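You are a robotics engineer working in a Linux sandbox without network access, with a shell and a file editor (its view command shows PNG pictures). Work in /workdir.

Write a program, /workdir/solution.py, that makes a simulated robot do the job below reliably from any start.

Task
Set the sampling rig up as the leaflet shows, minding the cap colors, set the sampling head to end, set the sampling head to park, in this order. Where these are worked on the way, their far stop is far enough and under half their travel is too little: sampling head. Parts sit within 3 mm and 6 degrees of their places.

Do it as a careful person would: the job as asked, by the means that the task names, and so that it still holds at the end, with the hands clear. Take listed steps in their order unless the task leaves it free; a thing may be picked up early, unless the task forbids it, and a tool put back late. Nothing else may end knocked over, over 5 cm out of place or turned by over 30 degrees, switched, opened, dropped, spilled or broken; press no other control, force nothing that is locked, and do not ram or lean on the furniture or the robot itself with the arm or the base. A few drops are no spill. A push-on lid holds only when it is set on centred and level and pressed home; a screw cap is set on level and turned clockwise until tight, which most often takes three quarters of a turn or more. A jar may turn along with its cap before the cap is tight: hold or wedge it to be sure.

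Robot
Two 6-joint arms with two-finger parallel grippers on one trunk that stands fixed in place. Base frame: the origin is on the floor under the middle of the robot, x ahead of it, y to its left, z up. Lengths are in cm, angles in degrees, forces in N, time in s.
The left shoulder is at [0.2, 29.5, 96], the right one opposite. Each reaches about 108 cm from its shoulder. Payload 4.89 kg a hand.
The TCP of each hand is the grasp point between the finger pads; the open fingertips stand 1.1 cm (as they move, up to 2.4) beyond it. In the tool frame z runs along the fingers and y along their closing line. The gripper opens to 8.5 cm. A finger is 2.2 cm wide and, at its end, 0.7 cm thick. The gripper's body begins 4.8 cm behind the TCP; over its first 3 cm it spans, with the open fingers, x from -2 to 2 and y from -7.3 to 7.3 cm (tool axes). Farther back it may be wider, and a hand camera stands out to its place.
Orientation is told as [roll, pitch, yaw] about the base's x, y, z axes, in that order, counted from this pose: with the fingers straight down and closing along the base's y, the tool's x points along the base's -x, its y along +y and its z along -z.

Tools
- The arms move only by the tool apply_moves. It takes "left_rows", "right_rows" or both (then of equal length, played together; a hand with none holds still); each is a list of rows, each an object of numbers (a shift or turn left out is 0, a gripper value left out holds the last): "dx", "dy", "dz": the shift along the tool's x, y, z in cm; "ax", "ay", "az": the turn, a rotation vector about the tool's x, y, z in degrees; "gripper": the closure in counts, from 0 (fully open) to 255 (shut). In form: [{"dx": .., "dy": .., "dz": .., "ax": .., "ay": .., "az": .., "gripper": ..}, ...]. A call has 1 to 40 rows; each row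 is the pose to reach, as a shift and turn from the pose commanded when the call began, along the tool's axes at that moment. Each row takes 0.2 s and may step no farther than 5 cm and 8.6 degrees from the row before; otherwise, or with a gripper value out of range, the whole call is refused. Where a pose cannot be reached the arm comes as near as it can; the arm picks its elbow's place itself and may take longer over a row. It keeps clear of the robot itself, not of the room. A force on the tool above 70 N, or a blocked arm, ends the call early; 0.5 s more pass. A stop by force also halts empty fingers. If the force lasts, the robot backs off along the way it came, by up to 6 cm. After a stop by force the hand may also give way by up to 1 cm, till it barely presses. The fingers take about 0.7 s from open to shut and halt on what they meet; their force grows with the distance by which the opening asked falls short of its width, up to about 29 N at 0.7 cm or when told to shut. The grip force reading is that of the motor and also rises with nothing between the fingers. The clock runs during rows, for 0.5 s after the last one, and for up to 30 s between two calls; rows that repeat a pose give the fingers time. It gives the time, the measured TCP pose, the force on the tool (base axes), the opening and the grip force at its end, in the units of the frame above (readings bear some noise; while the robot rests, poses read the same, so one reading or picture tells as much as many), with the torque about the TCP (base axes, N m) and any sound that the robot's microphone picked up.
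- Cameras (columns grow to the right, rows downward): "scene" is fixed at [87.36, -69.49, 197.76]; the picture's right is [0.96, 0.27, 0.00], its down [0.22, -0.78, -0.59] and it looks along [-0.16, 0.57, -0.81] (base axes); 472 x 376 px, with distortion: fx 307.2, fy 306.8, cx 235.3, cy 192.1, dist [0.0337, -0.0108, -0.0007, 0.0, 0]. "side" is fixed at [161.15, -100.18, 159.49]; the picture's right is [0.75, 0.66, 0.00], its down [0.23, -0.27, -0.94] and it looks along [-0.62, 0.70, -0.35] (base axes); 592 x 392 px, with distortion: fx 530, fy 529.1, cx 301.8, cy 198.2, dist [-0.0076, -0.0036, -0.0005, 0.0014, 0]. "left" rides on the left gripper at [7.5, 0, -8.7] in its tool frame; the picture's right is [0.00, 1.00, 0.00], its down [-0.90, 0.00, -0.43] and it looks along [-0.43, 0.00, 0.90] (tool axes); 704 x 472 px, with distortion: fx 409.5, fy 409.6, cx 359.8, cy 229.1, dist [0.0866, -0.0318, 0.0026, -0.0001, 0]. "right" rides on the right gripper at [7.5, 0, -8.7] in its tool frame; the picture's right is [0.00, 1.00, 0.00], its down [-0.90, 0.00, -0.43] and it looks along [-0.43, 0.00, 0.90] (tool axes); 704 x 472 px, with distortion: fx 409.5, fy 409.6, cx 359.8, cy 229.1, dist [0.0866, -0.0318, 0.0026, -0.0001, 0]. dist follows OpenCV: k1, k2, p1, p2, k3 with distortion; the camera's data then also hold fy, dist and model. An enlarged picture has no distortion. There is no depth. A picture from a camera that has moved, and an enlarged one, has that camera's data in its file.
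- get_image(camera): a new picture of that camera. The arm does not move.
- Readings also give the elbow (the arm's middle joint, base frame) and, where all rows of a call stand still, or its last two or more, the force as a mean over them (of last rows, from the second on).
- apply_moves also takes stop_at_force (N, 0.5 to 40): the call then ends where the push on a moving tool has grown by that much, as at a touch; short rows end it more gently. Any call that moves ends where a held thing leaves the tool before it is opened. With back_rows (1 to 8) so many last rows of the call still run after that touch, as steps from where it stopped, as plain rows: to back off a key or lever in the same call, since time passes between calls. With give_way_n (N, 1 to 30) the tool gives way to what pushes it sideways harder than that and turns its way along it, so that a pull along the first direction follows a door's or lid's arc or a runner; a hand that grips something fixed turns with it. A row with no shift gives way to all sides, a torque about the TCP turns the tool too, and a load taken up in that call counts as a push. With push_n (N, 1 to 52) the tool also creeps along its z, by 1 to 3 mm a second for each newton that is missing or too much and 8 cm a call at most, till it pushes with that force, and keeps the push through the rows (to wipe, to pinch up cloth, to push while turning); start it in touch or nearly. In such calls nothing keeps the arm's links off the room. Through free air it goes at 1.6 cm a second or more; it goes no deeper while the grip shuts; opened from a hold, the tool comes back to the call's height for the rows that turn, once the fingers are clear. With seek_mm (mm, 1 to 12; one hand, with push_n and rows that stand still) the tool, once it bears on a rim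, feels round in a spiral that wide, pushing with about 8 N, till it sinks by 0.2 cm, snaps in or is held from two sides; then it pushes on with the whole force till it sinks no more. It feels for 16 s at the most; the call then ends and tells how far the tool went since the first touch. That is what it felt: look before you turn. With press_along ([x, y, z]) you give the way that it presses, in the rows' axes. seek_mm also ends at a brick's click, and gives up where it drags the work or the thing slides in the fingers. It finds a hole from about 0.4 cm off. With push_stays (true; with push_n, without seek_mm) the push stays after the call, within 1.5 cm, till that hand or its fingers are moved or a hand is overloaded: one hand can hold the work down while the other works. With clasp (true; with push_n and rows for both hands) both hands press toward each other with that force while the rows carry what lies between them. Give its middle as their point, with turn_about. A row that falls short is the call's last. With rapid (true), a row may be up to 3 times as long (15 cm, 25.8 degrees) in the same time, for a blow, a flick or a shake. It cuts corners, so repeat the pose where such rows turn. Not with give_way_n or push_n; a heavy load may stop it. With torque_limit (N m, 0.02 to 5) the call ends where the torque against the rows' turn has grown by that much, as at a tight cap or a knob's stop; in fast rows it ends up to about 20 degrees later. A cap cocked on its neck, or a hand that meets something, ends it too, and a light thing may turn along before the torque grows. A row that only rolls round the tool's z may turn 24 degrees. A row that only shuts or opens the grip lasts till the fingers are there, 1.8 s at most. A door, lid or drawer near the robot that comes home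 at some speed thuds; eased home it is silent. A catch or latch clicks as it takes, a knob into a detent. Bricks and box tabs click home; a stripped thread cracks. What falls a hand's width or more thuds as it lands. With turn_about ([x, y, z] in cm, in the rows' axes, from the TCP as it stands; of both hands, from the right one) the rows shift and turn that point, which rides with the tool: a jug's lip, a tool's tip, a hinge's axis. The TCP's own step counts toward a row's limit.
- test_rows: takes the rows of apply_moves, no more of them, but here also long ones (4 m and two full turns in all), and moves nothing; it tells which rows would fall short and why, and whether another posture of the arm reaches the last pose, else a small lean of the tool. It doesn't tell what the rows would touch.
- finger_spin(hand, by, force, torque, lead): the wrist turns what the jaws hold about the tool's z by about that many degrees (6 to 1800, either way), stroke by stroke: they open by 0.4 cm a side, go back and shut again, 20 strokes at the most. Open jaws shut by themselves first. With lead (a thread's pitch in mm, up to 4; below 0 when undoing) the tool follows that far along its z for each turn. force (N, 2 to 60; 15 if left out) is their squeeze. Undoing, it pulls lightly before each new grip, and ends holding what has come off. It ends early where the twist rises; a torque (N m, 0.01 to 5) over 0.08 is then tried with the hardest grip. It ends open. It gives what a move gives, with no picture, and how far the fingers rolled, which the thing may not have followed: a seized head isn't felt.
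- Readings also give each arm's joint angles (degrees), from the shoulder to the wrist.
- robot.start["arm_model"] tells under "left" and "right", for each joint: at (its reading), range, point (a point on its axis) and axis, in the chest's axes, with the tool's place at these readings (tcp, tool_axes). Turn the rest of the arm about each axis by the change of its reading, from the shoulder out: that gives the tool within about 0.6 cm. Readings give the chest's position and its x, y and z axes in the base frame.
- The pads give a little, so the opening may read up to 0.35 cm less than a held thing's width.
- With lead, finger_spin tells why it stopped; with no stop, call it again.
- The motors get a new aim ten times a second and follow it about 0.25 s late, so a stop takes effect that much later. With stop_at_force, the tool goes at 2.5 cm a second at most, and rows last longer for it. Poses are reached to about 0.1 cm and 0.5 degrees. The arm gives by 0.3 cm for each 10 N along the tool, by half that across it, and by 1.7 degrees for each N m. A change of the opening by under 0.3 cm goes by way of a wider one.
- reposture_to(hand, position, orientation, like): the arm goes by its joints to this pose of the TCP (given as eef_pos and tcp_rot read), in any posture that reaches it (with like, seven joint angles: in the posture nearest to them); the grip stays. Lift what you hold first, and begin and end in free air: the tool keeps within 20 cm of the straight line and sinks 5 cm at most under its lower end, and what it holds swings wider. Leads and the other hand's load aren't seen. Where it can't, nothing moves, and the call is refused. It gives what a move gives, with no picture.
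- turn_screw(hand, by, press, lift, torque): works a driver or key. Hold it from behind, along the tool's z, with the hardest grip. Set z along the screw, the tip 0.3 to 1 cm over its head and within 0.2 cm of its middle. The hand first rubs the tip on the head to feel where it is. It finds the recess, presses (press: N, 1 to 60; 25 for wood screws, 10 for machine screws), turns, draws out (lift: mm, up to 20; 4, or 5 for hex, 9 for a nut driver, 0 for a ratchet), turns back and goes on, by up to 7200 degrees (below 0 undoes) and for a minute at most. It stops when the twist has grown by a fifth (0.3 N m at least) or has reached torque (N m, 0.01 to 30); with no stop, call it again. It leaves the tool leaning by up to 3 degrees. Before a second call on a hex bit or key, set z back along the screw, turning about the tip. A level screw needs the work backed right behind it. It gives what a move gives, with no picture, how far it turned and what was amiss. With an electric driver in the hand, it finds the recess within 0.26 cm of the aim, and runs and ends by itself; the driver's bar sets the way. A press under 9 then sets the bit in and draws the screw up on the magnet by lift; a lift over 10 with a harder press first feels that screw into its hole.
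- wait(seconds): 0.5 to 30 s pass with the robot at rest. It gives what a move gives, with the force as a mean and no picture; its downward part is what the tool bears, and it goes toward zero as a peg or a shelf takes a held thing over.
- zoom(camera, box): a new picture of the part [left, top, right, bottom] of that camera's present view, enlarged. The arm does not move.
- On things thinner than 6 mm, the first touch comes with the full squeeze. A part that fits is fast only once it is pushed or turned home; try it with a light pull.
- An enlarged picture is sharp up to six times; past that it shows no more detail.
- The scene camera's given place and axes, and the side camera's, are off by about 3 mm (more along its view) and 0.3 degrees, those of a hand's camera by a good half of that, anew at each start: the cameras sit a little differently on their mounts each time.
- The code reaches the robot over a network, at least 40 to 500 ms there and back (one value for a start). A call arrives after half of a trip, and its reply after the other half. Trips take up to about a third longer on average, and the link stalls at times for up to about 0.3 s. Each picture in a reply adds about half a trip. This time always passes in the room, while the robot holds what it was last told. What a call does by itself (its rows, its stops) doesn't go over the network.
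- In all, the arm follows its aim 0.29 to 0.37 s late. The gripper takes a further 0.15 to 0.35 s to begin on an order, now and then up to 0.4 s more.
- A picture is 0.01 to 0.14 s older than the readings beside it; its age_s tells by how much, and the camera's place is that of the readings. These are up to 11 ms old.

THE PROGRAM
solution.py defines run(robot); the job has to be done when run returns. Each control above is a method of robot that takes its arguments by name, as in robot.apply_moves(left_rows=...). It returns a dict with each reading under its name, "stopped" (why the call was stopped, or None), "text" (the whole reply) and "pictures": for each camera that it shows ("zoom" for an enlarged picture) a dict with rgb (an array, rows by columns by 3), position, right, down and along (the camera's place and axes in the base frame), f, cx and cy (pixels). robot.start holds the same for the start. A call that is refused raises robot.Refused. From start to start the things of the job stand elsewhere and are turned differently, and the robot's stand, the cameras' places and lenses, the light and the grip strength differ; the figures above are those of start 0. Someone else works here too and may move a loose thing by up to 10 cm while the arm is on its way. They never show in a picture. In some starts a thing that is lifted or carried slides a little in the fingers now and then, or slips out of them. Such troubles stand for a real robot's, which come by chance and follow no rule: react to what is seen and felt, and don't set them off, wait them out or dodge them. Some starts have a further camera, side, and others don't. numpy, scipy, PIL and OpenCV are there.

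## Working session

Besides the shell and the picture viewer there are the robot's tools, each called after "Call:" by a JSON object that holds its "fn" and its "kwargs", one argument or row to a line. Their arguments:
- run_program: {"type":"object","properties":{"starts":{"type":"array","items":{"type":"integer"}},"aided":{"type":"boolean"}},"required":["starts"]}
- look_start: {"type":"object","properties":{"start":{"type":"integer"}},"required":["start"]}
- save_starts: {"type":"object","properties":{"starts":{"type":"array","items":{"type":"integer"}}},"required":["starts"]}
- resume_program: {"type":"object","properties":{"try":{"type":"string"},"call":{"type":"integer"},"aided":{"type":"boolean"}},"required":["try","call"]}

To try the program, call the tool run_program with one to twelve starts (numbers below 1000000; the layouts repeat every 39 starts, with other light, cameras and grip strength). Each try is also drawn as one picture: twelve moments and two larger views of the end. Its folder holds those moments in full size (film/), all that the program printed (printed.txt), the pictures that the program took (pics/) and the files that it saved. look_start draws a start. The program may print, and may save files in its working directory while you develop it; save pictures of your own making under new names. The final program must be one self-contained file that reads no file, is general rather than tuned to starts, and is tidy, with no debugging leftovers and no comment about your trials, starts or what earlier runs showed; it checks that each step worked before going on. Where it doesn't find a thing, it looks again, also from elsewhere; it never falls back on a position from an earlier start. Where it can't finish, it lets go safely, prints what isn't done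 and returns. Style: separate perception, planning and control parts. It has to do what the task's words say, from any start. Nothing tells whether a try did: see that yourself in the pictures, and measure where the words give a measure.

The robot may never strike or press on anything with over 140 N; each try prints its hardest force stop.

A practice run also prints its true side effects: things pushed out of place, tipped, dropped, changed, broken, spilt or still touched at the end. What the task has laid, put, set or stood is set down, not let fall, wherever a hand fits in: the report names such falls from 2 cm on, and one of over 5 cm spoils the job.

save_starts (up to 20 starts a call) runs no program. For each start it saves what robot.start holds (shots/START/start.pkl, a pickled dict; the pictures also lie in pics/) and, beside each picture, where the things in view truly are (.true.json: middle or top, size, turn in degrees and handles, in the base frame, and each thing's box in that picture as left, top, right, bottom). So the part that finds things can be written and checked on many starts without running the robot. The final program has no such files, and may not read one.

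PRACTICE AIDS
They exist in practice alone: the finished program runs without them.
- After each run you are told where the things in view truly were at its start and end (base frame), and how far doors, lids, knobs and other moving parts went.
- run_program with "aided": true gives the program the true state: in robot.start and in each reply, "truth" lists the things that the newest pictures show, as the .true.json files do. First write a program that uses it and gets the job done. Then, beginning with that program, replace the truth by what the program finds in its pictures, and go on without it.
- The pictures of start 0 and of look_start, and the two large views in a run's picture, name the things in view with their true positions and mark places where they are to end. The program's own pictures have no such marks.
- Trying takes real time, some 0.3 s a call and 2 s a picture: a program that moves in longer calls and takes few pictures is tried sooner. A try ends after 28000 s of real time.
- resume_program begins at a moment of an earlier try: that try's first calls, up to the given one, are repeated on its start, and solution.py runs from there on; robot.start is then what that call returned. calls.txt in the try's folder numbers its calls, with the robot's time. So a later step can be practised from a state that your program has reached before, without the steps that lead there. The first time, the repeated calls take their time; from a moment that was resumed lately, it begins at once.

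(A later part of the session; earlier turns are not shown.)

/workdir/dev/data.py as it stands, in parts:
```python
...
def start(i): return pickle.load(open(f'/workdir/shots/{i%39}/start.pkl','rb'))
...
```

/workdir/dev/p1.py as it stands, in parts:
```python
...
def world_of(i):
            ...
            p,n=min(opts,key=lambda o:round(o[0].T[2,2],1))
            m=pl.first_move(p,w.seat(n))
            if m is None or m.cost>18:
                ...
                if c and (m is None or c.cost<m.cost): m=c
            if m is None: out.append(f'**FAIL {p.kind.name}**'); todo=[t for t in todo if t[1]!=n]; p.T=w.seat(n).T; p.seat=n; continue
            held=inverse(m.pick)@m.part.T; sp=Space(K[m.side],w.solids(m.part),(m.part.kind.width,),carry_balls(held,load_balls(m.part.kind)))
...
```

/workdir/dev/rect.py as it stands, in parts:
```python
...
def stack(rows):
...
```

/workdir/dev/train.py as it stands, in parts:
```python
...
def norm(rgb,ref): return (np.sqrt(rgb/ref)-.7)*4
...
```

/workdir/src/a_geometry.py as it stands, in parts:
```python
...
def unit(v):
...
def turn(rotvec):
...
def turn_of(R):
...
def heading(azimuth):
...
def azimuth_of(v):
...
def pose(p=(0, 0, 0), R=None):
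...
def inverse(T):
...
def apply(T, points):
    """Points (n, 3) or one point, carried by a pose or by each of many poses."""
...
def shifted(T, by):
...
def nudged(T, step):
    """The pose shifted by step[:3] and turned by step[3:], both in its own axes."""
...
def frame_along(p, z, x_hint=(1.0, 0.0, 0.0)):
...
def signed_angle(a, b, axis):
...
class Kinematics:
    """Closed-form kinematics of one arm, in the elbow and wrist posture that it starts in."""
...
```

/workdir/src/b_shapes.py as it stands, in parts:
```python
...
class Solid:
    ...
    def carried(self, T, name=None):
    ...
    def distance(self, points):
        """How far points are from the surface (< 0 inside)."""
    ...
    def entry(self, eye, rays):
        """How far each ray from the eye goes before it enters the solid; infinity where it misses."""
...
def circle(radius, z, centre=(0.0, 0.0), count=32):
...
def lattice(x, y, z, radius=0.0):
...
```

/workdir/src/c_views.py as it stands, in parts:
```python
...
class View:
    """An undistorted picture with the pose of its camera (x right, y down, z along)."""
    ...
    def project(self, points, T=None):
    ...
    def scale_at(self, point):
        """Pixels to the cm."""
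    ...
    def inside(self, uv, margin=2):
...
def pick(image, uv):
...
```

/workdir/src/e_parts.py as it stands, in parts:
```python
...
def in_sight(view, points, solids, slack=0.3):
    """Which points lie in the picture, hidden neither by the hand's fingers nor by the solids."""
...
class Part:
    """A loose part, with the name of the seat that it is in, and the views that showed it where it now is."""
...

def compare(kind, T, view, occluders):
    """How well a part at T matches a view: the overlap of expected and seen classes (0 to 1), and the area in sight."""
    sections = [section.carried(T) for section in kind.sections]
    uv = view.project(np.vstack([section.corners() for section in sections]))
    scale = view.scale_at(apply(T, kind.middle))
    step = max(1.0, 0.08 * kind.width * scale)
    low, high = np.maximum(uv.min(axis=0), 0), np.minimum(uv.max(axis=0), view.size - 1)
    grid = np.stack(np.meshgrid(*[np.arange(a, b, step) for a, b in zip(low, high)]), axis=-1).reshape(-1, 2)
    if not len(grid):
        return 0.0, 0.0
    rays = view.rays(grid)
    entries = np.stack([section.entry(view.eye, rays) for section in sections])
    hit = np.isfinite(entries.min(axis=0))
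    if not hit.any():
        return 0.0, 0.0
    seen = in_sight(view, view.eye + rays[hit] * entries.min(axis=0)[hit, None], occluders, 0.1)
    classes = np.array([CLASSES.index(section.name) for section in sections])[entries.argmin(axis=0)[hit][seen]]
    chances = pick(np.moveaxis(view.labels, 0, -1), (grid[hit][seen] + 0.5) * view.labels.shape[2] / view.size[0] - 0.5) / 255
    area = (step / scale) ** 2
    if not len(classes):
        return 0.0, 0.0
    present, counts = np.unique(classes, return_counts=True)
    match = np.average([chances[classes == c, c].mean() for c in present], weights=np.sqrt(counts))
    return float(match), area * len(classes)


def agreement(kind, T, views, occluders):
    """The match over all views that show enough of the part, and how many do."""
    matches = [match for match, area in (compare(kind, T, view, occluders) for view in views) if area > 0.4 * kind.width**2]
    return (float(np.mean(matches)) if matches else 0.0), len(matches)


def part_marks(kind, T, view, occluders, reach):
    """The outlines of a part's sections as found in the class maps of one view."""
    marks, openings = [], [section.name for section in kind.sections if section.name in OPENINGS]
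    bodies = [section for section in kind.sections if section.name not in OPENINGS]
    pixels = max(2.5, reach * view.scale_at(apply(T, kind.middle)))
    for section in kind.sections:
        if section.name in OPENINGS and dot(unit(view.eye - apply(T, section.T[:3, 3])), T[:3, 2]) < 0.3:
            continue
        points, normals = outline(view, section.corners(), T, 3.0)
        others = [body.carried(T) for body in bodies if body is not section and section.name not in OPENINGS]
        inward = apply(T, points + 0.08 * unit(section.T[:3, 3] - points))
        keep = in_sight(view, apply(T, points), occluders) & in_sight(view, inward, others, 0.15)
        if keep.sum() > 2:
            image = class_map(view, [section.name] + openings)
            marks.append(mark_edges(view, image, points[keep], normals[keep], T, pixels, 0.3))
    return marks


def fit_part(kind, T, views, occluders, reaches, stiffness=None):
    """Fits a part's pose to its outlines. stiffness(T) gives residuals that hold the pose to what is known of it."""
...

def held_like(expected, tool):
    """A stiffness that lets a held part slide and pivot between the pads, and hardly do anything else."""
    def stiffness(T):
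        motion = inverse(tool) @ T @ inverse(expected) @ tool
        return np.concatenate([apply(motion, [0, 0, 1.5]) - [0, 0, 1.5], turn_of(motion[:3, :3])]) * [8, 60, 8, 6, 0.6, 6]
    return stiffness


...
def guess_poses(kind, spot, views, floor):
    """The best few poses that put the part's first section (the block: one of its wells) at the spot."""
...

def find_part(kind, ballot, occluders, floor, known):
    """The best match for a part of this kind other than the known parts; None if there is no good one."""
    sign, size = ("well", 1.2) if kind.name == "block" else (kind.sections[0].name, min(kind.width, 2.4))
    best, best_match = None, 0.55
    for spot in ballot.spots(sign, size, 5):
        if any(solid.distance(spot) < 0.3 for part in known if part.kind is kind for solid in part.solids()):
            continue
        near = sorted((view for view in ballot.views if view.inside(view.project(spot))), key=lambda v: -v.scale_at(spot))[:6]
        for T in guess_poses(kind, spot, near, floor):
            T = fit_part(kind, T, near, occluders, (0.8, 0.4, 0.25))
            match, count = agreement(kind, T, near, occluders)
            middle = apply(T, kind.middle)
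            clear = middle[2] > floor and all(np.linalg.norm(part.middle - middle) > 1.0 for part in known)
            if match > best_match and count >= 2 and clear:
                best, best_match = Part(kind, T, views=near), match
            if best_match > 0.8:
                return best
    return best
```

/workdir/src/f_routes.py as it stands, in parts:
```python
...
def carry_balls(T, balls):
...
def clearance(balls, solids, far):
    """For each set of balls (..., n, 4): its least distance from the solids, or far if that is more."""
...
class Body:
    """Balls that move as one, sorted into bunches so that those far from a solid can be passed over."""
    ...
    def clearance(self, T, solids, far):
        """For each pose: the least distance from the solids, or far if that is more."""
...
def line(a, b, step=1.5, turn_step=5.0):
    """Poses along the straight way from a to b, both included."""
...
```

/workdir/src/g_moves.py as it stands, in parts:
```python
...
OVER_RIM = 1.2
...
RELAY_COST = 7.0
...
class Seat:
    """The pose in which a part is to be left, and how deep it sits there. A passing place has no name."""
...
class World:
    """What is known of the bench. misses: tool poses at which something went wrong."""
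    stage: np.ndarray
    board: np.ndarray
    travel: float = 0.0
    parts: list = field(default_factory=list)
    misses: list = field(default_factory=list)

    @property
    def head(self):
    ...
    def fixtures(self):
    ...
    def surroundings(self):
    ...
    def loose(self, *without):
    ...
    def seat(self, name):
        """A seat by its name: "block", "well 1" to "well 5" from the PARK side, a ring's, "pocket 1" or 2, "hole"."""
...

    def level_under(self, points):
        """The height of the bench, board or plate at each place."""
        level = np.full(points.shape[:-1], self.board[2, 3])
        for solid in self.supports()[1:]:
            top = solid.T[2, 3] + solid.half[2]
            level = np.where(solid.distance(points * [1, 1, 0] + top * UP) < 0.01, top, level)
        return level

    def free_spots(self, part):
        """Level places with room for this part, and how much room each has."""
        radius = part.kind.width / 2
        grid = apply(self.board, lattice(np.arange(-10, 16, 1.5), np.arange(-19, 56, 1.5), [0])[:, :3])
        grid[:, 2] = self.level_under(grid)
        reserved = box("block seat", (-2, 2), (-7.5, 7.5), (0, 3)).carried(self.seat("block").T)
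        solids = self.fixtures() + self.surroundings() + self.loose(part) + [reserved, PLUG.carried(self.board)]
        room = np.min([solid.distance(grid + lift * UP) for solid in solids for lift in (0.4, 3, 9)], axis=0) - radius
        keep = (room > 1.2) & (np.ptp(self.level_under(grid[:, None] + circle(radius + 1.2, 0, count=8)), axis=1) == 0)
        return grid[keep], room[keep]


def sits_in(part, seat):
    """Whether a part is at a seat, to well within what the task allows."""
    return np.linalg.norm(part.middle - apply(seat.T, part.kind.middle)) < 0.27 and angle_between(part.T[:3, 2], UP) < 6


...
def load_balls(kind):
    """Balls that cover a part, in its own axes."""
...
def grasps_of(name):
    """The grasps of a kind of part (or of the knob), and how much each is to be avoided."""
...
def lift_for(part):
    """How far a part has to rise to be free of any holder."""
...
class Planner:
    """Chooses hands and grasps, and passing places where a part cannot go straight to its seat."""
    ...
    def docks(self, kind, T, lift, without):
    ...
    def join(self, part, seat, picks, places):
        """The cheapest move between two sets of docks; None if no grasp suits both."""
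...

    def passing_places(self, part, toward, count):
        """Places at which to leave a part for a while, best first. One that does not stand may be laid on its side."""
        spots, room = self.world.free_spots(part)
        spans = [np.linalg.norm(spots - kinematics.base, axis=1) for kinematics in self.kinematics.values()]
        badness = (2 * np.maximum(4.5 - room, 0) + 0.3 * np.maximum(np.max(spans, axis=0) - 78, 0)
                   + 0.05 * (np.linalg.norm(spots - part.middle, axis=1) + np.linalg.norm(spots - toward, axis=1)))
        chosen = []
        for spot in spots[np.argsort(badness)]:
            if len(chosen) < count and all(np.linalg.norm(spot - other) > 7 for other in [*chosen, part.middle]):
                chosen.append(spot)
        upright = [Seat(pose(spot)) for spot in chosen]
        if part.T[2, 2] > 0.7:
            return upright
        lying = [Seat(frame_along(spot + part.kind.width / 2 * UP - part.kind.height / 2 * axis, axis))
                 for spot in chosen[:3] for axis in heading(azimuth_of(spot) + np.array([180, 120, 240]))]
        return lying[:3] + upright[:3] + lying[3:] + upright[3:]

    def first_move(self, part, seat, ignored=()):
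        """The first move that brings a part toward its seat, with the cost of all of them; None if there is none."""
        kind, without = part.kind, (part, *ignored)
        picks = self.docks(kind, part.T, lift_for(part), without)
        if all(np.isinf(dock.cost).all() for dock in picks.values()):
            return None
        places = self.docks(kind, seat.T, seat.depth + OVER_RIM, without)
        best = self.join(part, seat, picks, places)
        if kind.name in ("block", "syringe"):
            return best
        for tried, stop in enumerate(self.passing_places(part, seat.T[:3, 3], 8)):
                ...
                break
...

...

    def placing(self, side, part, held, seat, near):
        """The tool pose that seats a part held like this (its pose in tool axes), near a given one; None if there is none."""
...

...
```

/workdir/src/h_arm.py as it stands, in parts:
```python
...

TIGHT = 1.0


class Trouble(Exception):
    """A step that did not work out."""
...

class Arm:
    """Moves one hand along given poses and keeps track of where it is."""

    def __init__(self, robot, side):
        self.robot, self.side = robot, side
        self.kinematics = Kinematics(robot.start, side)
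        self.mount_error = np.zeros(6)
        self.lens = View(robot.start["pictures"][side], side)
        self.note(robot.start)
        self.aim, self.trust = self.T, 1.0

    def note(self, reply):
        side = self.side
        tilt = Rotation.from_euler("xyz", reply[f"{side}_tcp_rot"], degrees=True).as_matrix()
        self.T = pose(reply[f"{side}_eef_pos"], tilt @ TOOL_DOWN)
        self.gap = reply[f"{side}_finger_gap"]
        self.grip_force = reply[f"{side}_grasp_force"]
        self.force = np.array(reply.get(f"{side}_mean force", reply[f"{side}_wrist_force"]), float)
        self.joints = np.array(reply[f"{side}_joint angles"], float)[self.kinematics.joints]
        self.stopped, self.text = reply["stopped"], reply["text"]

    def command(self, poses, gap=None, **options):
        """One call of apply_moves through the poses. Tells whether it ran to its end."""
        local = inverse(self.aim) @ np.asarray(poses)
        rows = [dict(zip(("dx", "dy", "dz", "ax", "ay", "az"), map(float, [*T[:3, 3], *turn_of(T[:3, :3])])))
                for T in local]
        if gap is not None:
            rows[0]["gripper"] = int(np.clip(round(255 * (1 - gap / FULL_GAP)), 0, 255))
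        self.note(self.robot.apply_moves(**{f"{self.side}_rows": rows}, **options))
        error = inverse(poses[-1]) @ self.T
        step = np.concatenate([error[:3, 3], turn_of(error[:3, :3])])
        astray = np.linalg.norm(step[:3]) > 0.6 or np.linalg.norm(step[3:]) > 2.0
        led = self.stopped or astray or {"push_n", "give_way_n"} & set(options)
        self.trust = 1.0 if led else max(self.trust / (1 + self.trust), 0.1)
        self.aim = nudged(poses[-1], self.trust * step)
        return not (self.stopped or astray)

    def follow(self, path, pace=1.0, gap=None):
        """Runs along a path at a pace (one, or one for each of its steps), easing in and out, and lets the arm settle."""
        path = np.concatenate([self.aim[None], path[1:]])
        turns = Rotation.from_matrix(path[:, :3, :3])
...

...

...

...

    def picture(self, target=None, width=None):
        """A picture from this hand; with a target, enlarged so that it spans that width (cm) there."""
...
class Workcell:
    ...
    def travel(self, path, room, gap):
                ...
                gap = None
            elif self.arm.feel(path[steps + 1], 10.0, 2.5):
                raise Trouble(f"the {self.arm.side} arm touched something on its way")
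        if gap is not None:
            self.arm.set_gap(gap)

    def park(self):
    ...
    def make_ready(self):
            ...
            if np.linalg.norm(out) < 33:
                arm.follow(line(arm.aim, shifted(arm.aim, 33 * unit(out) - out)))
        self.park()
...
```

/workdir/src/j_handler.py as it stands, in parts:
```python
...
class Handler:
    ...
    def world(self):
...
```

```bash
cd /workdir; python3 - <<'E'
def sub(f,a,b,n=1):
    s=open(f).read(); assert a in s,(f,a); open(f,'w').write(s.replace(a,b,n))
def between(f,a,b,new):
    s=open(f).read(); i=s.index(a); j=s.index(b,i) if b else len(s); open(f,'w').write(s[:i]+new+s[j:])

# ---- arm
between('src/h_arm.py','class Arm:','    def picture(self, target','''class Arm:
    """Moves one hand along given poses. aim: the pose last commanded, as far as the readings tell it."""

    def __init__(self, robot, side):
        self.robot, self.side = robot, side
        self.kinematics = Kinematics(robot.start, side)
        self.mount_error = np.zeros(6)
        self.lens = View(robot.start["pictures"][side], side)
        self.note(robot.start)
        self.aim, self.readings = self.T, 1

    def note(self, reply):
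        side = self.side
        tilt = Rotation.from_euler("xyz", reply[f"{side}_tcp_rot"], degrees=True).as_matrix()
        self.T = pose(reply[f"{side}_eef_pos"], tilt @ TOOL_DOWN)
        self.gap = reply[f"{side}_finger_gap"]
        self.force = np.array(reply.get(f"{side}_mean force", reply[f"{side}_wrist_force"]), float)
        self.stopped = reply["stopped"]

    def command(self, poses, gap=None, **options):
        """One call of apply_moves through the poses. Returns how far (cm) from the last one the hand ended."""
        local = inverse(self.aim) @ np.asarray(poses)
        rows = [dict(zip(("dx", "dy", "dz", "ax", "ay", "az"), map(float, [*T[:3, 3], *turn_of(T[:3, :3])])))
                for T in local]
        if gap is not None:
            rows[0]["gripper"] = int(np.clip(round(255 * (1 - gap / FULL_GAP)), 0, 255))
        try:
            self.note(self.robot.apply_moves(**{f"{self.side}_rows": rows}, **options))
        except self.robot.Refused as refusal:
            raise Trouble(f"a move was refused ({refusal})") from refusal
        error = inverse(poses[-1]) @ self.T
        step = np.concatenate([error[:3, 3], turn_of(error[:3, :3])])
        miss = max(np.linalg.norm(step[:3]), 0.3 * np.linalg.norm(step[3:]))
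        if self.stopped or "push_n" in options:
            self.aim, self.readings = self.T, 0
        elif self.readings and miss < ASTRAY and np.linalg.norm(self.force) > 5:
            self.aim = poses[-1]
        else:
            self.readings = self.readings + 1 if miss < ASTRAY else 1
            self.aim = nudged(poses[-1], max(1 / self.readings, 0.1) * step)
        return miss

    def follow(self, path, pace=1.0, gap=None, corrections=2):
        """Runs along a path at a pace (one, or one for each of its steps), easing in and out, and lets the arm settle."""
        path = np.concatenate([self.aim[None], path[1:]])
        turns = Rotation.from_matrix(path[:, :3, :3])
        effort = np.maximum(np.linalg.norm(np.diff(path[:, :3, 3], axis=0), axis=1) / 4.0,
                            np.degrees((turns[1:] * turns[:-1].inv()).magnitude()) / 7.5)
        run = np.concatenate([[0], np.cumsum(effort / pace + 1e-9)])
        ramp = np.array([0.25, 0.6])
        strides = np.concatenate([ramp, np.ones(max(int(np.ceil(run[-1] - 2 * ramp.sum())), 0)), ramp[::-1]])
        at = np.minimum(np.cumsum(strides) / strides.sum() * run[-1], run[-1])
        poses = pose(np.column_stack([np.interp(at, run, path[:, k, 3]) for k in range(3)]),
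                     Slerp(run, turns)(at).as_matrix())
        poses = np.concatenate([poses, poses[-1:]])
        while len(poses):
            swung = np.linalg.norm(turn_of(self.aim[:3, :3].T @ poses[:, :3, :3]), axis=1) > 160
            count = min(40, int(np.argmax(swung)) if swung.any() else len(poses))
            miss = self.command(poses[:count], gap)
            if self.stopped or miss > (2.0 if corrections else ASTRAY):
                raise Trouble(f"the {self.side} arm was held up on its way ({self.stopped or 'it fell short'})")
            if miss > ASTRAY:
                return self.follow(np.concatenate([self.aim[None], poses[count - 1:]]), np.min(pace), None, corrections - 1)
            poses, gap = poses[count:], None

    def move(self, T, pace):
        self.follow(line(self.aim, T), pace)

    def feel(self, goals, force, speed):
        """Goes straight from pose to pose (speed in cm/s) till something is touched. Tells whether something was."""
        legs = [line(a, b, 0.2 * speed, speed)[1:] for a, b in zip([self.aim, *goals], goals)]
        poses = np.concatenate(legs + [goals[-1:]])
        for first in range(0, len(poses), 40):
            if self.command(poses[first:first + 40], stop_at_force=force) > ASTRAY or self.stopped:
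                return True
        return False

    def press_down(self, rows, **options):
        """Presses straight down with a set force for so many rows."""
        self.command([self.aim] * rows, press_along=[float(v) for v in -self.aim[2, :3]], **options)

    def set_gap(self, gap, rise=0.0):
        self.command([shifted(self.aim, rise * UP)] * 2, gap)

''')
sub('src/h_arm.py','TIGHT = 1.0\n','TIGHT = 1.0\nASTRAY = 0.6\n')
sub('src/h_arm.py','''            elif self.arm.feel(path[steps + 1], 10.0, 2.5):
                raise''','''            elif self.arm.feel(path[steps + 1], 10.0, 2.5):
                behind = path[:steps[-1] + 2]
                nearest = np.argmin(np.linalg.norm(behind[:, :3, 3] - self.arm.T[:3, 3], axis=1))
                self.arm.move(behind[max(nearest - 1, 0)], 0.2)
                raise''')
sub('src/h_arm.py','arm.follow(line(arm.aim, shifted(arm.aim, 33 * unit(out) - out)))','arm.move(shifted(arm.aim, 33 * unit(out) - out), 1.0)')

# ---- parts
between('src/e_parts.py','def compare(','def part_marks','''def compare(kind, T, view, occluders):
    """How well a part at T matches a view (0 to 1), and the area (sq cm) and the share of it that are in sight."""
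    sections, middle = [section.carried(T) for section in kind.sections], apply(T, kind.middle)
    scale = view.scale_at(middle)
    if scale > view.f / 6 or not view.inside(view.project(middle), -6 * scale):
        return 0.0, 0.0, 0.0
    uv = view.project(np.vstack([section.corners() for section in sections]))
    step = max(1.0, 0.08 * kind.width * scale)
    low, high = np.maximum(uv.min(axis=0), -view.size), np.minimum(uv.max(axis=0), 2 * view.size)
    grid = np.stack(np.meshgrid(*[np.arange(a, b, step) for a, b in zip(low, high)]), axis=-1).reshape(-1, 2)
    rays = view.rays(grid)
    entries = np.stack([section.entry(view.eye, rays) for section in sections])
    hit = np.isfinite(entries.min(axis=0))
    seen = hit.any() and in_sight(view, view.eye + rays[hit] * entries.min(axis=0)[hit, None], occluders, 0.1)
    if not np.any(seen):
        return 0.0, 0.0, 0.0
    classes = np.array([CLASSES.index(section.name) for section in sections])[entries.argmin(axis=0)[hit][seen]]
    chances = pick(np.moveaxis(view.labels, 0, -1), (grid[hit][seen] + 0.5) * view.labels.shape[2] / view.size[0] - 0.5) / 255
    present, counts = np.unique(classes, return_counts=True)
    match = np.average([chances[classes == c, c].mean() for c in present], weights=np.sqrt(counts))
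    return float(match), seen.sum() * (step / scale) ** 2, seen.mean()


def agreement(kind, T, views, occluders):
    """The match over all views that show enough of the part, and how many do."""
    matches = [match for match, area, _ in (compare(kind, T, view, occluders) for view in views) if area > 0.4 * kind.width**2]
    return (float(np.mean(matches)) if matches else 0.0), len(matches)


''')
sub('src/e_parts.py','''def held_like(''','''def lying_on(level, kind):
    """A stiffness that keeps a part on its side, resting at this height."""
    return lambda T: 3000 * np.array([T[2, 2], 0.2 * (apply(T, kind.middle)[2] - level - kind.sections[0].half[0])])


def held_like(''')
between('src/e_parts.py','def find_part(',None,'''def find_part(kind, ballot, occluders, floor, known, likely):
    """The best match for a part of this kind other than the known ones, the likely poses first; None if none is good."""
    sign, size = ("well", 1.2) if kind.name == "block" else (kind.sections[0].name, min(kind.width, 2.4))
    best, best_match = None, 0.55
    places = [(apply(T, kind.sections[0].T[:3, 3]), [T]) for T in likely] + [(spot, []) for spot in ballot.spots(sign, size, 5)]
    for spot, poses in places:
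        if any(solid.distance(spot) < 0.3 for part in known if part.kind is kind for solid in part.solids()):
            continue
        near = sorted((view for view in ballot.views if view.inside(view.project(spot))), key=lambda v: -v.scale_at(spot))[:6]
        if poses and agreement(kind, poses[0], near, occluders)[0] < 0.25:
            continue
        for T in poses or guess_poses(kind, spot, near, floor):
            T = fit_part(kind, T, near, occluders, (0.3, 0.2) if poses else (0.8, 0.4, 0.25))
            match, count = agreement(kind, T, near, occluders)
            middle = apply(T, kind.middle)
            clear = middle[2] > floor and all(np.linalg.norm(part.middle - middle) > 1.0 for part in known)
            if match > best_match and count >= 2 and clear:
                best, best_match = Part(kind, T, views=near), match
            if best_match > 0.8:
                return best
    return best
''')

# ---- planning
sub('src/g_moves.py','''    """What is known of the bench. misses: tool poses at which something went wrong."""''','''    """What is known of the bench. misses: tool poses at which something went wrong."""''')
sub('src/g_moves.py','''    def level_under(self''','''    def sleeve(self):
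        return Seat(self.board @ pose([*SLEEVE.T[:2, 3], SLEEVE.T[2, 3] + SLEEVE.half[2] - HUB_HEIGHT]), HUB_HEIGHT)

    def in_the_way(self, part, seat):
        """The other parts that stand in this one, or where it has to come down to its seat."""
        way = Body(load_balls(part.kind)), line(seat.T, shifted(seat.T, (seat.depth + OVER_RIM) * UP))
        return [other for other in self.parts if other is not part and other.kind.name != "block"
                and (way[0].clearance(way[1], other.solids(), 1.0).min() < -0.1 and not other.seat
                     or part.kind.name == "block" and part.solids()[0].distance(other.T[:3, 3]) < -0.3)]

    def level_under(self''')
between('src/g_moves.py','    def free_spots(','def sits_in','''    def free_places(self, part, attitude):
        """The poses in which a part turned like this can rest on a level place, and how much room it has in each."""
        balls = carry_balls(pose(R=attitude), load_balls(part.kind))
        corners = np.vstack([section.corners() for section in part.kind.sections]) @ attitude.T
        foot = np.append((attitude @ part.kind.middle)[:2], corners[:, 2].min())
        grid = apply(self.board, lattice(np.arange(-10, 16, 1.5), np.arange(-19, 56, 1.5), [0])[:, :3])
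        grid[:, 2] = self.level_under(grid)
        rim = (corners[::3] - foot)[:, None] + circle(1.0, 0, count=4)
        grid = grid[np.ptp(self.level_under(grid[:, None] + rim.reshape(-1, 3)), axis=1) == 0]
        reserved = box("block seat", (-2, 2), (-7.5, 7.5), (0, 3)).carried(self.seat("block").T)
        solids = self.fixtures() + self.surroundings() + self.loose(part) + [reserved, PLUG.carried(self.board)]
        room = Body(balls).clearance(pose((grid - foot)[:, None] + np.outer([0, 6], UP)), solids, 5.0).min(axis=1)
        return pose(grid - foot, attitude)[room > 1.2], room[room > 1.2]


''')
between('src/g_moves.py','    def passing_places(','    def first_move','''    def resting_places(self, part, attitude, toward, count):
        """Places at which to leave a part turned like this, well apart and best first."""
        poses, room = self.world.free_places(part, attitude)
        spots = apply(poses, part.kind.middle)
        spans = [np.linalg.norm(spots - kinematics.base, axis=1) for kinematics in self.kinematics.values()]
        near_edge = np.maximum(-7 - apply(inverse(self.world.board), spots)[:, 0], 0)
        badness = (2 * np.maximum(4.5 - room, 0) + 0.3 * np.maximum(np.max(spans, axis=0) - 78, 0) + 0.3 * near_edge
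                   + 0.05 * (np.linalg.norm(spots - part.middle, axis=1) + np.linalg.norm(spots - toward, axis=1)))
        chosen = []
        for k in np.argsort(badness):
            if len(chosen) < count and all(np.linalg.norm(spots[k] - other) > 7 for other in [*spots[chosen], part.middle]):
                chosen.append(k)
        return [Seat(T) for T in poses[chosen]]

    def passing_places(self, part, toward):
        """Places at which to leave a part for a while, best first. One that does not stand may be laid on its side."""
        name, stands = part.kind.name, part.T[2, 2] > 0.7
        if name == "block":
            yaws = azimuth_of(part.T[:3, 0]), azimuth_of(self.world.stage[:3, 0])
            return [seat for yaw in yaws for seat in self.resting_places(part, turn(yaw * UP), toward, 4)]
        upright = [self.world.sleeve()] if name == "syringe" else self.resting_places(part, np.eye(3), toward, 8)
        if stands:
            return upright
        lying = [self.resting_places(part, frame_along(0 * UP, axis)[:3, :3], toward, 3)
                 for axis in heading(azimuth_of(part.middle) + np.array([180, 120, 240]))]
        lying = [seat for rank in itertools.zip_longest(*lying) for seat in rank if seat]
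        return lying[:3] + upright[:3] + lying[3:] + upright[3:]

''')
between('src/g_moves.py','''        if kind.name in ("block", "syringe"):
            return best''','    def placing(','''        if best and best.cost < RELAY_COST + 2 or kind.name == "syringe" and part.T[2, 2] > 0.9:
            return best
        for tried, stop in enumerate(self.passing_places(part, seat.T[:3, 3])):
            if best and best.cost < RELAY_COST + 2 + tried:
                break
            between = self.docks(kind, stop.T, stop.depth + 4.0, without)
            first = self.join(part, stop, picks, between)
            second = first and self.join(part, seat, between, places)
            if second or first and part.T[2, 2] < -0.6:
                first.cost += RELAY_COST + (second.cost if second else 20)
                best = min(first, best or first, key=lambda move: move.cost)
        return best

    def move_aside(self, part, away_from):
        """A move that takes a part to a passing place well away from a point; None if there is none."""
        picks = self.docks(part.kind, part.T, lift_for(part), [part])
        for stop in self.passing_places(part, part.middle):
            if np.linalg.norm(stop.T[:3, 3] - away_from) > 10:
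                move = self.join(part, stop, picks, self.docks(part.kind, stop.T, stop.depth + 4.0, [part]))
                if move:
                    return move
        return None

    def clearing_move(self, part, seat):
        """A move that takes away a neighbour which hinders the hand; None if none would help."""
        neighbours = [other for other in self.world.parts
                      if other is not part and not other.seat and other.kind.name not in ("block", "syringe")
                      and min(solid.distance(other.middle) for solid in part.solids()) < 9]
        options = []
        for ignored in [[other] for other in neighbours] + [neighbours] * (len(neighbours) > 1):
            then = (len(ignored) == 1 or not options) and self.first_move(part, seat, ignored)
            ignored = sorted(ignored, key=lambda other: np.linalg.norm(other.middle - part.middle))
            move = then and next(filter(None, (self.move_aside(other, part.middle) for other in ignored)), None)
            if move:
                move.cost += RELAY_COST * len(ignored) + then.cost
                options.append(move)
        return min(options, key=lambda move: move.cost, default=None)

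    def next_move(self, part, seat):
        """The move to make next so that a part gets to its seat; None if there is none."""
        for other in self.world.in_the_way(part, seat):
            return self.move_aside(other, seat.T[:3, 3])
        move = self.first_move(part, seat)
        if move and move.cost < 18:
            return move
        return min(filter(None, (move, self.clearing_move(part, seat))), key=lambda m: m.cost, default=None)

''')
between('dev/p1.py','            m=pl.first_move','            if m is None: out','            m=pl.next_move(p,w.seat(n))\n')
E
(python3 dev/p1.py 8 22 25 0 1 3 4 > /tmp/a.txt 2>&1 &  python3 dev/p1.py 21 20 33 7 27 5 > /tmp/b.txt 2>&1; wait); cat /tmp/a.txt /tmp/b.txt
```

```text
8 bloR0/0:0 blu~R15/75:15 bluL0/0:0 redR0/0:0 whiL0/0:0 greR0/0:0 yelR0/0:0 creR0/0:0 oraR14/0:0 rinR30/30:1 rinR30/30:1 syrR30/30:3 | slide ('l', 30, np.float64(32.9)) 12 s
22 bloL15/15:1 **FAIL white vial** bluR0/0:0 redL0/0:0 greL0/0:0 yelL0/0:0 creL0/0:0 oraR0/0:0 rinL15/15:0 rinL15/15:0 syrL30/30:3 | slide ('l', 0, np.float64(32.9)) 13 s
25 bloR33/30:7 whi~R15/75:14 bluR0/0:0 redR15/15:1 whiL0/0:0 greR0/0:0 yelR0/0:0 creR0/0:0 oraR0/0:0 rinR30/30:1 rinR30/30:1 syrR30/30:3 | slide ('l', 30, np.float64(32.9)) 13 s
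0 bloR15/15:1 bluR0/0:0 redR0/0:0 whiR0/0:0 greR0/0:0 yelR15/15:1 creR0/0:1 oraR14/15:0 rinR45/45:2 rinR30/30:1 syrR45/45:4 | slide ('l', 30, np.float64(32.9)) 11 s
1 bloL0/0:0 bluL0/0:0 redR0/0:0 whiR0/0:0 greL0/0:0 yelR0/0:0 creR15/15:0 oraR0/0:0 rinR18/75:6 rinL30/30:1 syrL30/30:4 | slide ('l', 15, np.float64(32.9)) 11 s
3 bloR15/15:1 bluR0/0:0 redR0/0:0 whiR0/0:0 greR15/15:1 yelR0/0:0 creR0/0:1 oraR0/0:0 rinR45/45:2 rinR30/30:1 syrR45/45:4 | slide ('l', 30, np.float64(32.9)) 8 s
4 bloL15/15:1 ora~L0/0:14 greL15/75:7 bluL0/0:0 redL0/0:0 whiL0/0:0 yelL0/0:0 creL0/0:0 oraL0/0:0 rin~L1/1:11 rinL45/45:3 rinL0/0:0 syrL15/15:2 | slide ('l', 0, np.float64(32.9)) 9 s
21 bloL12/0:0 rin~R0/0:12 whiR45/45:5 bluR0/0:0 redL0/0:0 greR0/0:0 yelR0/0:0 creR0/0:0 oraR14/0:0 rinL0/0:0 rinR30/30:1 syrR30/30:3 | slide ('l', 30, np.float64(32.9)) 12 s
20 bloL15/15:1 rin~R30/30:29 whi~R20/89:21 bluR0/0:0 redR0/0:0 whiL0/0:0 greR0/0:0 yelR0/0:0 creR0/0:0 oraR0/0:0 rinL30/30:1 rinR30/30:1 syrR45/45:4 | slide ('l', 30, np.float64(32.9)) 28 s
33 bloL15/15:1 bluR15/15:1 redL0/0:0 whiR0/0:0 greL0/0:0 yelR0/0:0 creL15/15:0 oraR15/15:0 rin~R10/89:16 rinL30/30:2 rinL0/0:0 syrL30/30:4 | slide ('l', 15, np.float64(32.9)) 16 s
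7 bloL15/15:1 red~R1/89:17 bluL18/45:2 redL0/0:0 whiR0/0:0 greR0/0:0 yelR0/0:0 creR15/15:1 oraR15/15:0 rinL45/45:3 rinL30/30:1 syrR45/45:4 | slide ('l', 30, np.float64(32.9)) 10 s
27 bloR15/15:1 gre~R1/89:16 bluR0/0:0 redR0/0:0 whiR0/0:0 greL0/0:0 yelR0/0:0 creR15/15:1 oraR0/0:0 rinL30/30:1 rinR30/30:1 syrR45/45:4 | slide ('l', 30, np.float64(32.9)) 9 s
5 bloL15/15:1 bluR0/0:0 redR0/0:0 whiR0/0:0 greR0/0:0 yelR15/15:1 creR15/15:0 oraR15/15:0 rinL30/30:1 rinL30/30:1 syrL45/45:4 | slide ('l', 15, np.float64(32.9)) 7 s
```

```bash
cd /workdir; cat > dev/p3.py <<'E'
from p1 import *
np.set_printoptions(precision=1,suppress=True,linewidth=170)
for i,name,sn in ((22,'white vial','well 3'),(27,'green vial','well 4'),(20,'white vial','well 3')):
    w,K=world_of(i); p=min((p for p in w.parts if p.kind.name==name),key=lambda p:p.T[2,2])
    b=next(q for q in w.parts if q.kind.name=='block'); b.T=w.seat('block').T; b.seat='block'
    pl=Planner(K,w); seat=w.seat(sn)
    picks=pl.docks(p.kind,p.T,4.,(p,)); places=pl.docks(p.kind,seat.T,3.2,(p,))
    G=grasps_of(name)[0]
    print(i,p.middle,{s:[(round(signed_angle(-UP,G[g][:3,2],np.array([0,1.,0]))),round(d.cost[d.best(g)],1)) for g in range(len(G)) if np.isfinite(d.cost[d.best(g)])] for s,d in picks.items()})
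    for stop in pl.passing_places(p,seat.T[:3,3]):
        bt=pl.docks(p.kind,stop.T,4.,(p,)); f=pl.join(p,stop,picks,bt); s=pl.join(p,seat,bt,places)
        print('  ',stop.T[:3,3],apply(inverse(w.board),stop.T[:3,3]),stop.T[:3,2],f and (f.side,tilt(f.pick),tilt(f.place),round(f.cost,1)),s and (s.side,tilt(s.pick),tilt(s.place),round(s.cost,1)))
E
python3 dev/p3.py 2>&1 | sed 's/np.float64//g' | cut -c1-600
```

```text
22 [65.3 -8.4 91.4] {'left': [(-89, (4.0)), (-89, (2.0))], 'right': [(-89, (4.0)), (-89, (2.0))]}
   [62.8  3.2 92.9] [10.3 22.7  2.1] [-1.   0.1  0. ] None ('right', 45, 45, (4.8))
   [59.9  2.8 92.9] [ 7.4 22.3  2.1] [-0.4  0.9  0. ] None None
   [60.4  6.9 92.9] [ 7.9 26.4  2.1] [-0.6 -0.8  0. ] None ('left', 45, 45, (4.5))
   [66.5  3.5 90.7] [14. 23. -0.] [0. 0. 1.] None None
   [57.5  3.5 92.1] [ 5.  23.   1.4] [0. 0. 1.] None ('left', 30, 30, (1.3))
   [66.5 11.  90.7] [14.  30.5 -0. ] [0. 0. 1.] None None
   [62.8 10.7 92.9] [10.3 30.2  2.1] [-1.   0.1  0. ] None ('left', 45, 45, (4.5))
   [68.9  1.3 91.5] [16.4 20.8  0.7] [-0.4  0.9  0. ] None None
   [69.4  6.9 91.5] [16.9 26.4  0.7] [-0.6 -0.8  0. ] None None
   [70.3  1.7 91.5] [17.8 21.2  0.7] [-1.   0.1  0. ] None None
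   [59.9 10.3 92.9] [ 7.4 29.8  2.1] [-0.4  0.9  0. ] None None
   [61.9 14.4 92.9] [ 9.4 33.9  2.1] [-0.6 -0.8  0. ] None ('left', 45, 45, (5.8))
   [57.5 15.5 92.1] [ 5.  35.   1.4] [0. 0. 1.] None ('left', 30, 30, (1.3))
   [42.5 -1.  90.7] [-10.   18.5  -0. ] [0. 0. 1.] None ('left', 0, 0, (0.5))
   [42.5 12.5 90.7] [-10.  32.  -0.] [0. 0. 1.] None ('left', 0, 0, (0.5))
   [ 66.5 -16.   90.7] [14.   3.5 -0. ] [0. 0. 1.] None ('right', 0, 0, (0.5))
   [42.5 20.  90.7] [-10.   39.5  -0. ] [0. 0. 1.] None ('left', 0, 0, (0.5))
27 [ 85.6 -25.4  91.6] {'left': [], 'right': [(-89, (1.9)), (-89, (1.9)), (-89, (1.9)), (-105, (1.9)), (-105, (5.2)), (-105, (1.9))]}
   [82.8 -1.2 93. ] [10.3 28.3  2.1] [-1.   0.3  0. ] None ('left', 45, 45, (4.5))
   [ 63.  -16.3  91.6] [-9.5 13.2  0.7] [-0.2  1.   0. ] None None
   [80.7  1.1 93. ] [ 8.2 30.6  2.1] [-0.7 -0.7  0. ] None ('left', 30, 60, (4.9))
   [ 62.5 -11.1  90.8] [-10.   18.5  -0. ] [0. 0. 1.] ('right', 1, 89, (8.8)) ('left', 0, 0, (0.5))
   [62.5 -3.6 90.8] [-10.  26.  -0.] [0. 0. 1.] ('right', 1, 89, (8.8)) ('left', 0, 0, (0.5))
   [62.5  3.9 90.8] [-10.   33.5  -0. ] [0. 0. 1.] ('right', 1, 89, (8.8)) ('left', 0, 0, (0.5))
   [82.8  6.3 93. ] [10.3 35.8  2.1] [-1.   0.3  0. ] None ('left', 45, 45, (4.5))
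   [79.5 -2.8 93. ] [ 7.  26.7  2.1] [-0.2  1.   0. ] None None
   [80.7  8.6 93. ] [ 8.2 38.1  2.1] [-0.7 -0.7  0. ] None ('left', 45, 45, (4.8))
   [70.8 19.8 93. ] [-1.7 49.3  2.1] [-1.   0.3  0. ] None ('left', 45, 45, (4.5))
   [79.5  4.7 93. ] [ 7.  34.2  2.1] [-0.2  1.   0. ] None None
   [89.7  1.1 91.6] [17.2 30.6  0.7] [-0.7 -0.7  0. ] None None
   [62.5 11.4 90.8] [-10.  41.  -0.] [0. 0. 1.] ('right', 1, 89, (8.8)) ('left', 0, 0, (0.5))
   [77.5 -2.1 92.2] [ 5.  27.5  1.4] [0. 0. 1.] None ('right', 30, 30, (1.3))
   [77.5  5.4 92.2] [ 5.  35.   1.4] [0. 0. 1.] None ('left', 30, 30, (1.3))
   [86.5 -0.6 90.8] [14. 29. -0.] [0. 0. 1.] None None
   [62.5 18.9 90.8] [-10.   48.5  -0. ] [0. 0. 1.] ('right', 1, 89, (8.8)) ('left', 0, 0, (0.5))
20 [ 79.1 -35.   92.1] {'left': [], 'right': [(105, (2.0)), (105, (1.9)), (105, (2.9)), (-105, (1.3)), (-105, (1.4)), (-105, (1.2)), (120, (3.0)), (120, (3.1)), (120, (3.0)), (-120, (5.1)), (-120, (5.0))]}
   [77.7 -0.9 92.9] [10.1 23.5  2.1] [-0.9  0.4  0. ] None ('right', 45, 45, (4.8))
   [74.3 -2.3 92.9] [ 6.8 22.2  2.1] [-0.1  1.   0. ] None None
   [77.4  1.4 92.9] [ 9.9 25.9  2.1] [-0.8 -0.6  0. ] None ('left', 45, 45, (4.8))
   [72.5  0.  92.1] [ 5.  24.5  1.4] [0. 0. 1.] None ('left', 30, 30, (1.3))
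   [57.5 -9.  90.7] [-10.   15.5  -0. ] [0. 0. 1.] None ('left', 0, 0, (0.5))
   [57.5 -1.5 90.7] [-10.  23.  -0.] [0. 0. 1.] None ('left', 0, 0, (0.5))
   [77.7  6.6 92.9] [10.1 31.   2.1] [-0.9  0.4  0. ] None ('left', 45, 45, (4.5))
   [ 57.8 -11.3  91.5] [-9.7 13.2  0.7] [-0.1  1.   0. ] None None
   [77.4  8.9 92.9] [ 9.9 33.4  2.1] [-0.8 -0.6  0. ] None ('left', 45, 45, (4.8))
   [85.2 -0.9 91.5] [17.6 23.5  0.7] [-0.9  0.4  0. ] None None
   [57.8 -2.3 91.5] [-9.7 22.2  0.7] [-0.1  1.   0. ] None None
   [84.9  1.4 91.5] [17.4 25.9  0.7] [-0.8 -0.6  0. ] None None
   [57.5  6.  90.7] [-10.   30.5  -0. ] [0. 0. 1.] None ('left', 0, 0, (0.5))
   [57.5 13.5 90.7] [-10.  38.  -0.] [0. 0. 1.] None ('left', 0, 0, (0.5))
   [81.5  0.  90.7] [14.  24.5 -0. ] [0. 0. 1.] None None
   [ 60.5 -16.5  91.3] [-7.   8.   0.6] [0. 0. 1.] None ('left', 0, 0, (0.5))
   [72.5 10.5 92.1] [ 5.  35.   1.4] [0. 0. 1.] None ('left', 30, 30, (1.3))
```

```bash
cd /workdir; cat > dev/ed.py <<'E'
def sub(f,a,b,n=1):
    f='/workdir/'+f; s=open(f).read(); assert a in s,(f,a); open(f,'w').write(s.replace(a,b,n))
def between(f,a,b,new):
    f='/workdir/'+f; s=open(f).read(); i=s.index(a); j=s.index(b,i) if b else len(s); open(f,'w').write(s[:i]+new+s[j:])
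E
cd dev; python3 - <<'E'
from ed import *
sub('src/g_moves.py','''        room = Body(balls).clearance(pose((grid - foot)[:, None] + np.outer([0, 6], UP)), solids, 5.0).min(axis=1)
        return pose(grid - foot, attitude)[room > 1.2], room[room > 1.2]
''','''        room = Body(balls).clearance(pose((grid - foot)[:, None] + np.outer([0, 6], UP)), solids, 5.0).min(axis=1)
        overhead = np.min([solid.distance(grid + 15 * UP) for solid in solids], axis=0)
        return pose(grid - foot, attitude)[room > 1.2], np.minimum(room, overhead - 5)[room > 1.2]
''')
sub('src/g_moves.py','''toward, 3)
                 for axis in heading(azimuth_of(part.middle) + np.array([180, 120, 240]))]''','''toward, 3)
                 for axis in heading(azimuth_of(part.middle) + np.array([150, 210, 180]))]''')
E
cd ..; (python3 dev/p1.py 22 27 7 4 > /tmp/a.txt 2>&1 &  python3 dev/p1.py 20 33 8 25 > /tmp/b.txt 2>&1; wait); cat /tmp/a.txt /tmp/b.txt;  python3 dev/p3.py 2>&1 | sed 's/np.float64//g' | cut -c1-200
```

```text
22 bloL15/15:1 whi~R1/1:17 whiR30/60:5 bluR0/0:0 redL0/0:0 greL0/0:0 yelL0/0:0 creL0/0:0 oraR0/0:0 rinL15/15:0 rinL15/15:0 syrL30/30:3 | slide ('l', 0, np.float64(32.9)) 13 s
27 bloR15/15:1 gre~R1/89:16 bluR0/0:0 redR0/0:0 whiR0/0:0 greL0/0:0 yelR0/0:0 creR15/15:1 oraR0/0:0 rinL30/30:1 rinR30/30:1 syrR45/45:4 | slide ('l', 30, np.float64(32.9)) 10 s
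7 bloL15/15:1 red~R1/1:16 redR45/45:4 bluL18/45:2 whiR0/0:0 greR0/0:0 yelR0/0:0 creR15/15:1 oraR15/15:0 rinL45/45:3 rinL30/30:1 syrR45/45:4 | slide ('l', 30, np.float64(32.9)) 10 s
4 bloL15/15:1 ora~L0/0:14 greL15/75:7 bluL0/0:0 redL0/0:0 whiL0/0:0 yelL0/0:0 creL0/0:0 oraL0/0:0 rin~L1/1:11 rinL45/45:3 rinL0/0:0 syrL15/15:2 | slide ('l', 0, np.float64(32.9)) 10 s
20 bloL15/15:1 whi~R16/15:15 whiL45/45:4 bluR0/0:0 redR0/0:0 greR0/0:0 yelR0/0:0 creR0/0:0 oraR0/0:0 rinR45/45:2 rinR30/30:1 syrR45/45:4 | slide ('l', 30, np.float64(32.9)) 12 s
33 bloL15/15:1 bluR15/15:1 redL0/0:0 whiR0/0:0 greL0/0:0 yelR0/0:0 creL15/15:0 oraR15/15:0 rin~R10/1:12 rinL45/45:3 rinL30/30:2 syrL30/30:4 | slide ('l', 15, np.float64(32.9)) 10 s
8 bloR0/0:0 blu~R15/75:15 bluL0/0:0 redR0/0:0 whiL0/0:0 greR0/0:0 yelR0/0:0 creR0/0:0 oraR14/0:0 rinR30/30:1 rinR30/30:1 syrR30/30:3 | slide ('l', 30, np.float64(32.9)) 11 s
25 bloR33/30:7 whi~R15/75:14 bluR0/0:0 redR15/15:1 whiL0/0:0 greR0/0:0 yelR0/0:0 creR0/0:0 oraR0/0:0 rinR30/30:1 rinR30/30:1 syrR30/30:3 | slide ('l', 30, np.float64(32.9)) 10 s
22 [65.3 -8.4 91.4] {'left': [(-89, (4.0)), (-89, (2.0))], 'right': [(-89, (4.0)), (-89, (2.0))]}
   [ 69.8 -23.4  91.5] [17.4 -3.9  0.7] [-0.8  0.6  0. ] ('right', 1, 1, (5.0)) ('right', 30, 60, (4.9))
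   [ 70.1 -21.1  91.5] [17.7 -1.6  0.7] [-0.9 -0.4  0. ] ('right', 1, 1, (5.3)) None
   [ 70.3 -22.3  91.5] [17.8 -2.8  0.7] [-1.   0.1  0. ] ('right', 1, 1, (5.6)) ('left', 15, 75, (6.4))
   [42.5 -1.  90.7] [-10.   18.5  -0. ] [0. 0. 1.] None ('left', 0, 0, (0.5))
   [42.5 12.5 90.7] [-10.  32.  -0.] [0. 0. 1.] None ('left', 0, 0, (0.5))
   [42.5 20.  90.7] [-10.   39.5  -0. ] [0. 0. 1.] None ('left', 0, 0, (0.5))
   [57.8 12.6 92.9] [ 5.4 32.1  2.1] [-0.8  0.6  0. ] None ('left', 45, 45, (6.0))
   [58.1 -1.6 92.9] [ 5.7 17.9  2.1] [-0.9 -0.4  0. ] None None
   [58.3 15.2 92.9] [ 5.8 34.7  2.1] [-1.   0.1  0. ] None ('left', 30, 60, (6.1))
   [ 44.3 -33.9  91.5] [ -8.1 -14.4   0.7] [-0.8  0.6  0. ] None ('left', 45, 45, (5.5))
   [58.1 16.4 92.9] [ 5.7 35.9  2.1] [-0.9 -0.4  0. ] None ('left', 30, 60, (5.0))
   [ 44.8 -32.8  91.5] [ -7.7 -13.3   0.7] [-1.   0.1  0. ] ('left', 1, 1, (5.7)) ('left', 45, 45, (4.5))
   [ 45.5 -10.   91.3] [-7.   9.5  0.6] [0. 0. 1.] None ('left', 0, 0, (0.5))
   [ 45.5 -17.5  91.3] [-7.   2.   0.6] [0. 0. 1.] None ('left', 0, 0, (0.5))
   [ 66.5 -20.5  90.7] [14. -1. -0.] [0. 0. 1.] None ('right', 0, 0, (0.5))
   [54.5  3.5 92.1] [ 2.  23.   1.4] [0. 0. 1.] None ('left', 15, 15, (0.9))
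   [54.5 15.5 92.1] [ 2.  35.   1.4] [0. 0. 1.] None ('left', 0, 0, (0.5))
27 [ 85.6 -25.4  91.6] {'left': [], 'right': [(-89, (1.9)), (-89, (1.9)), (-89, (1.9)), (-105, (1.9)), (-105, (5.2)), (-105, (1.9))]}
   [77.6 -3.8 93. ] [ 5.1 25.8  2.1] [-0.7  0.7  0. ] None None
   [78.3  6.  93. ] [ 5.8 35.5  2.1] [-1.  -0.2  0. ] None ('left', 30, 60, (5.1))
   [78.3  3.3 93. ] [ 5.8 32.8  2.1] [-1.   0.3  0. ] None None
   [ 62.5 -11.1  90.8] [-10.   18.5  -0. ] [0. 0. 1.] ('right', 1, 89, (8.8)) ('left', 0, 0, (0.5))
   [62.5 -3.6 90.8] [-10.  26.  -0.] [0. 0. 1.] ('right', 1, 89, (8.8)) ('left', 0, 0, (0.5))
   [62.5  3.9 90.8] [-10.   33.5  -0. ] [0. 0. 1.] ('right', 1, 89, (8.8)) ('left', 0, 0, (0.5))
   [ 77.6 -11.3  93. ] [ 5.1 18.3  2.1] [-0.7  0.7  0. ] None None
   [79.8 -1.5 93. ] [ 7.3 28.   2.1] [-1.  -0.2  0. ] None ('left', 30, 60, (5.0))
   [79.8 -4.2 93. ] [ 7.3 25.3  2.1] [-1.   0.3  0. ] None ('left', 30, 60, (5.0))
   [77.6  3.7 93. ] [ 5.1 33.3  2.1] [-0.7  0.7  0. ] None ('left', 30, 60, (5.0))
   [79.8 -9.  93. ] [ 7.3 20.5  2.1] [-1.  -0.2  0. ] None ('left', 30, 60, (5.0))
   [ 64.8 -43.2  91.6] [ -7.7 -13.7   0.7] [-1.   0.3  0. ] None ('right', 45, 45, (4.5))
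   [62.5 11.4 90.8] [-10.  41.  -0.] [0. 0. 1.] ('right', 1, 89, (8.8)) ('left', 0, 0, (0.5))
   [ 65.5 -20.1  91.4] [-7.   9.5  0.6] [0. 0. 1.] None ('right', 0, 0, (0.5))
   [ 65.5 -27.6  91.4] [-7.   2.   0.6] [0. 0. 1.] None ('right', 0, 0, (0.5))
   [74.5 -2.1 92.2] [ 2.  27.5  1.4] [0. 0. 1.] None ('left', 15, 15, (0.9))
   [74.5  5.4 92.2] [ 2.  35.   1.4] [0. 0. 1.] None ('left', 0, 0, (0.5))
20 [ 79.1 -35.   92.1] {'left': [], 'right': [(105, (2.0)), (105, (1.9)), (105, (2.9)), (-105, (1.3)), (-105, (1.4)), (-105, (1.2)), (120, (3.0)), (120, (3.1)), (120, (3.0)), (-120, (5.1)), (-120, (5.
   [ 61.9 -18.4  92.1] [-5.6  6.1  1.3] [-0.6  0.8  0. ] ('right', 16, 15, (3.9)) ('left', 45, 45, (4.5))
   [ 83.9 -16.2  91.5] [16.3  8.3  0.7] [-1.  -0.1  0. ] None ('left', 30, 60, (7.9))
   [ 83.7 -17.4  91.5] [16.1  7.   0.7] [-0.9  0.4  0. ] None None
   [57.5 -9.  90.7] [-10.   15.5  -0. ] [0. 0. 1.] None ('left', 0, 0, (0.5))
   [57.5 -1.5 90.7] [-10.  23.  -0.] [0. 0. 1.] None ('left', 0, 0, (0.5))
   [57.5  6.  90.7] [-10.   30.5  -0. ] [0. 0. 1.] None ('left', 0, 0, (0.5))
   [ 61.9 -25.9  92.1] [-5.6 -1.4  1.3] [-0.6  0.8  0. ] ('right', 16, 15, (3.9)) ('left', 45, 45, (4.5))
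   [73.4 10.8 92.9] [ 5.8 35.3  2.1] [-1.  -0.1  0. ] None ('left', 30, 60, (6.1))
   [73.2  8.1 92.9] [ 5.6 32.5  2.1] [-0.9  0.4  0. ] None None
   [72.4 -1.9 92.9] [ 4.9 22.6  2.1] [-0.6  0.8  0. ] None None
   [74.9  0.3 92.9] [ 7.3 24.8  2.1] [-1.  -0.1  0. ] None ('left', 30, 60, (5.0))
   [74.7 -0.9 92.9] [ 7.1 23.5  2.1] [-0.9  0.4  0. ] None ('left', 30, 60, (5.1))
   [57.5 13.5 90.7] [-10.  38.  -0.] [0. 0. 1.] None ('left', 0, 0, (0.5))
   [ 60.5 -16.5  91.3] [-7.   8.   0.6] [0. 0. 1.] None ('left', 0, 0, (0.5))
   [ 60.5 -24.   91.3] [-7.   0.5  0.6] [0. 0. 1.] None ('right', 0, 0, (0.5))
   [69.5 -1.5 92.1] [ 2.  23.   1.4] [0. 0. 1.] None ('left', 15, 15, (0.9))
   [69.5 10.5 92.1] [ 2.  35.   1.4] [0. 0. 1.] None ('left', 0, 0, (0.5))
```

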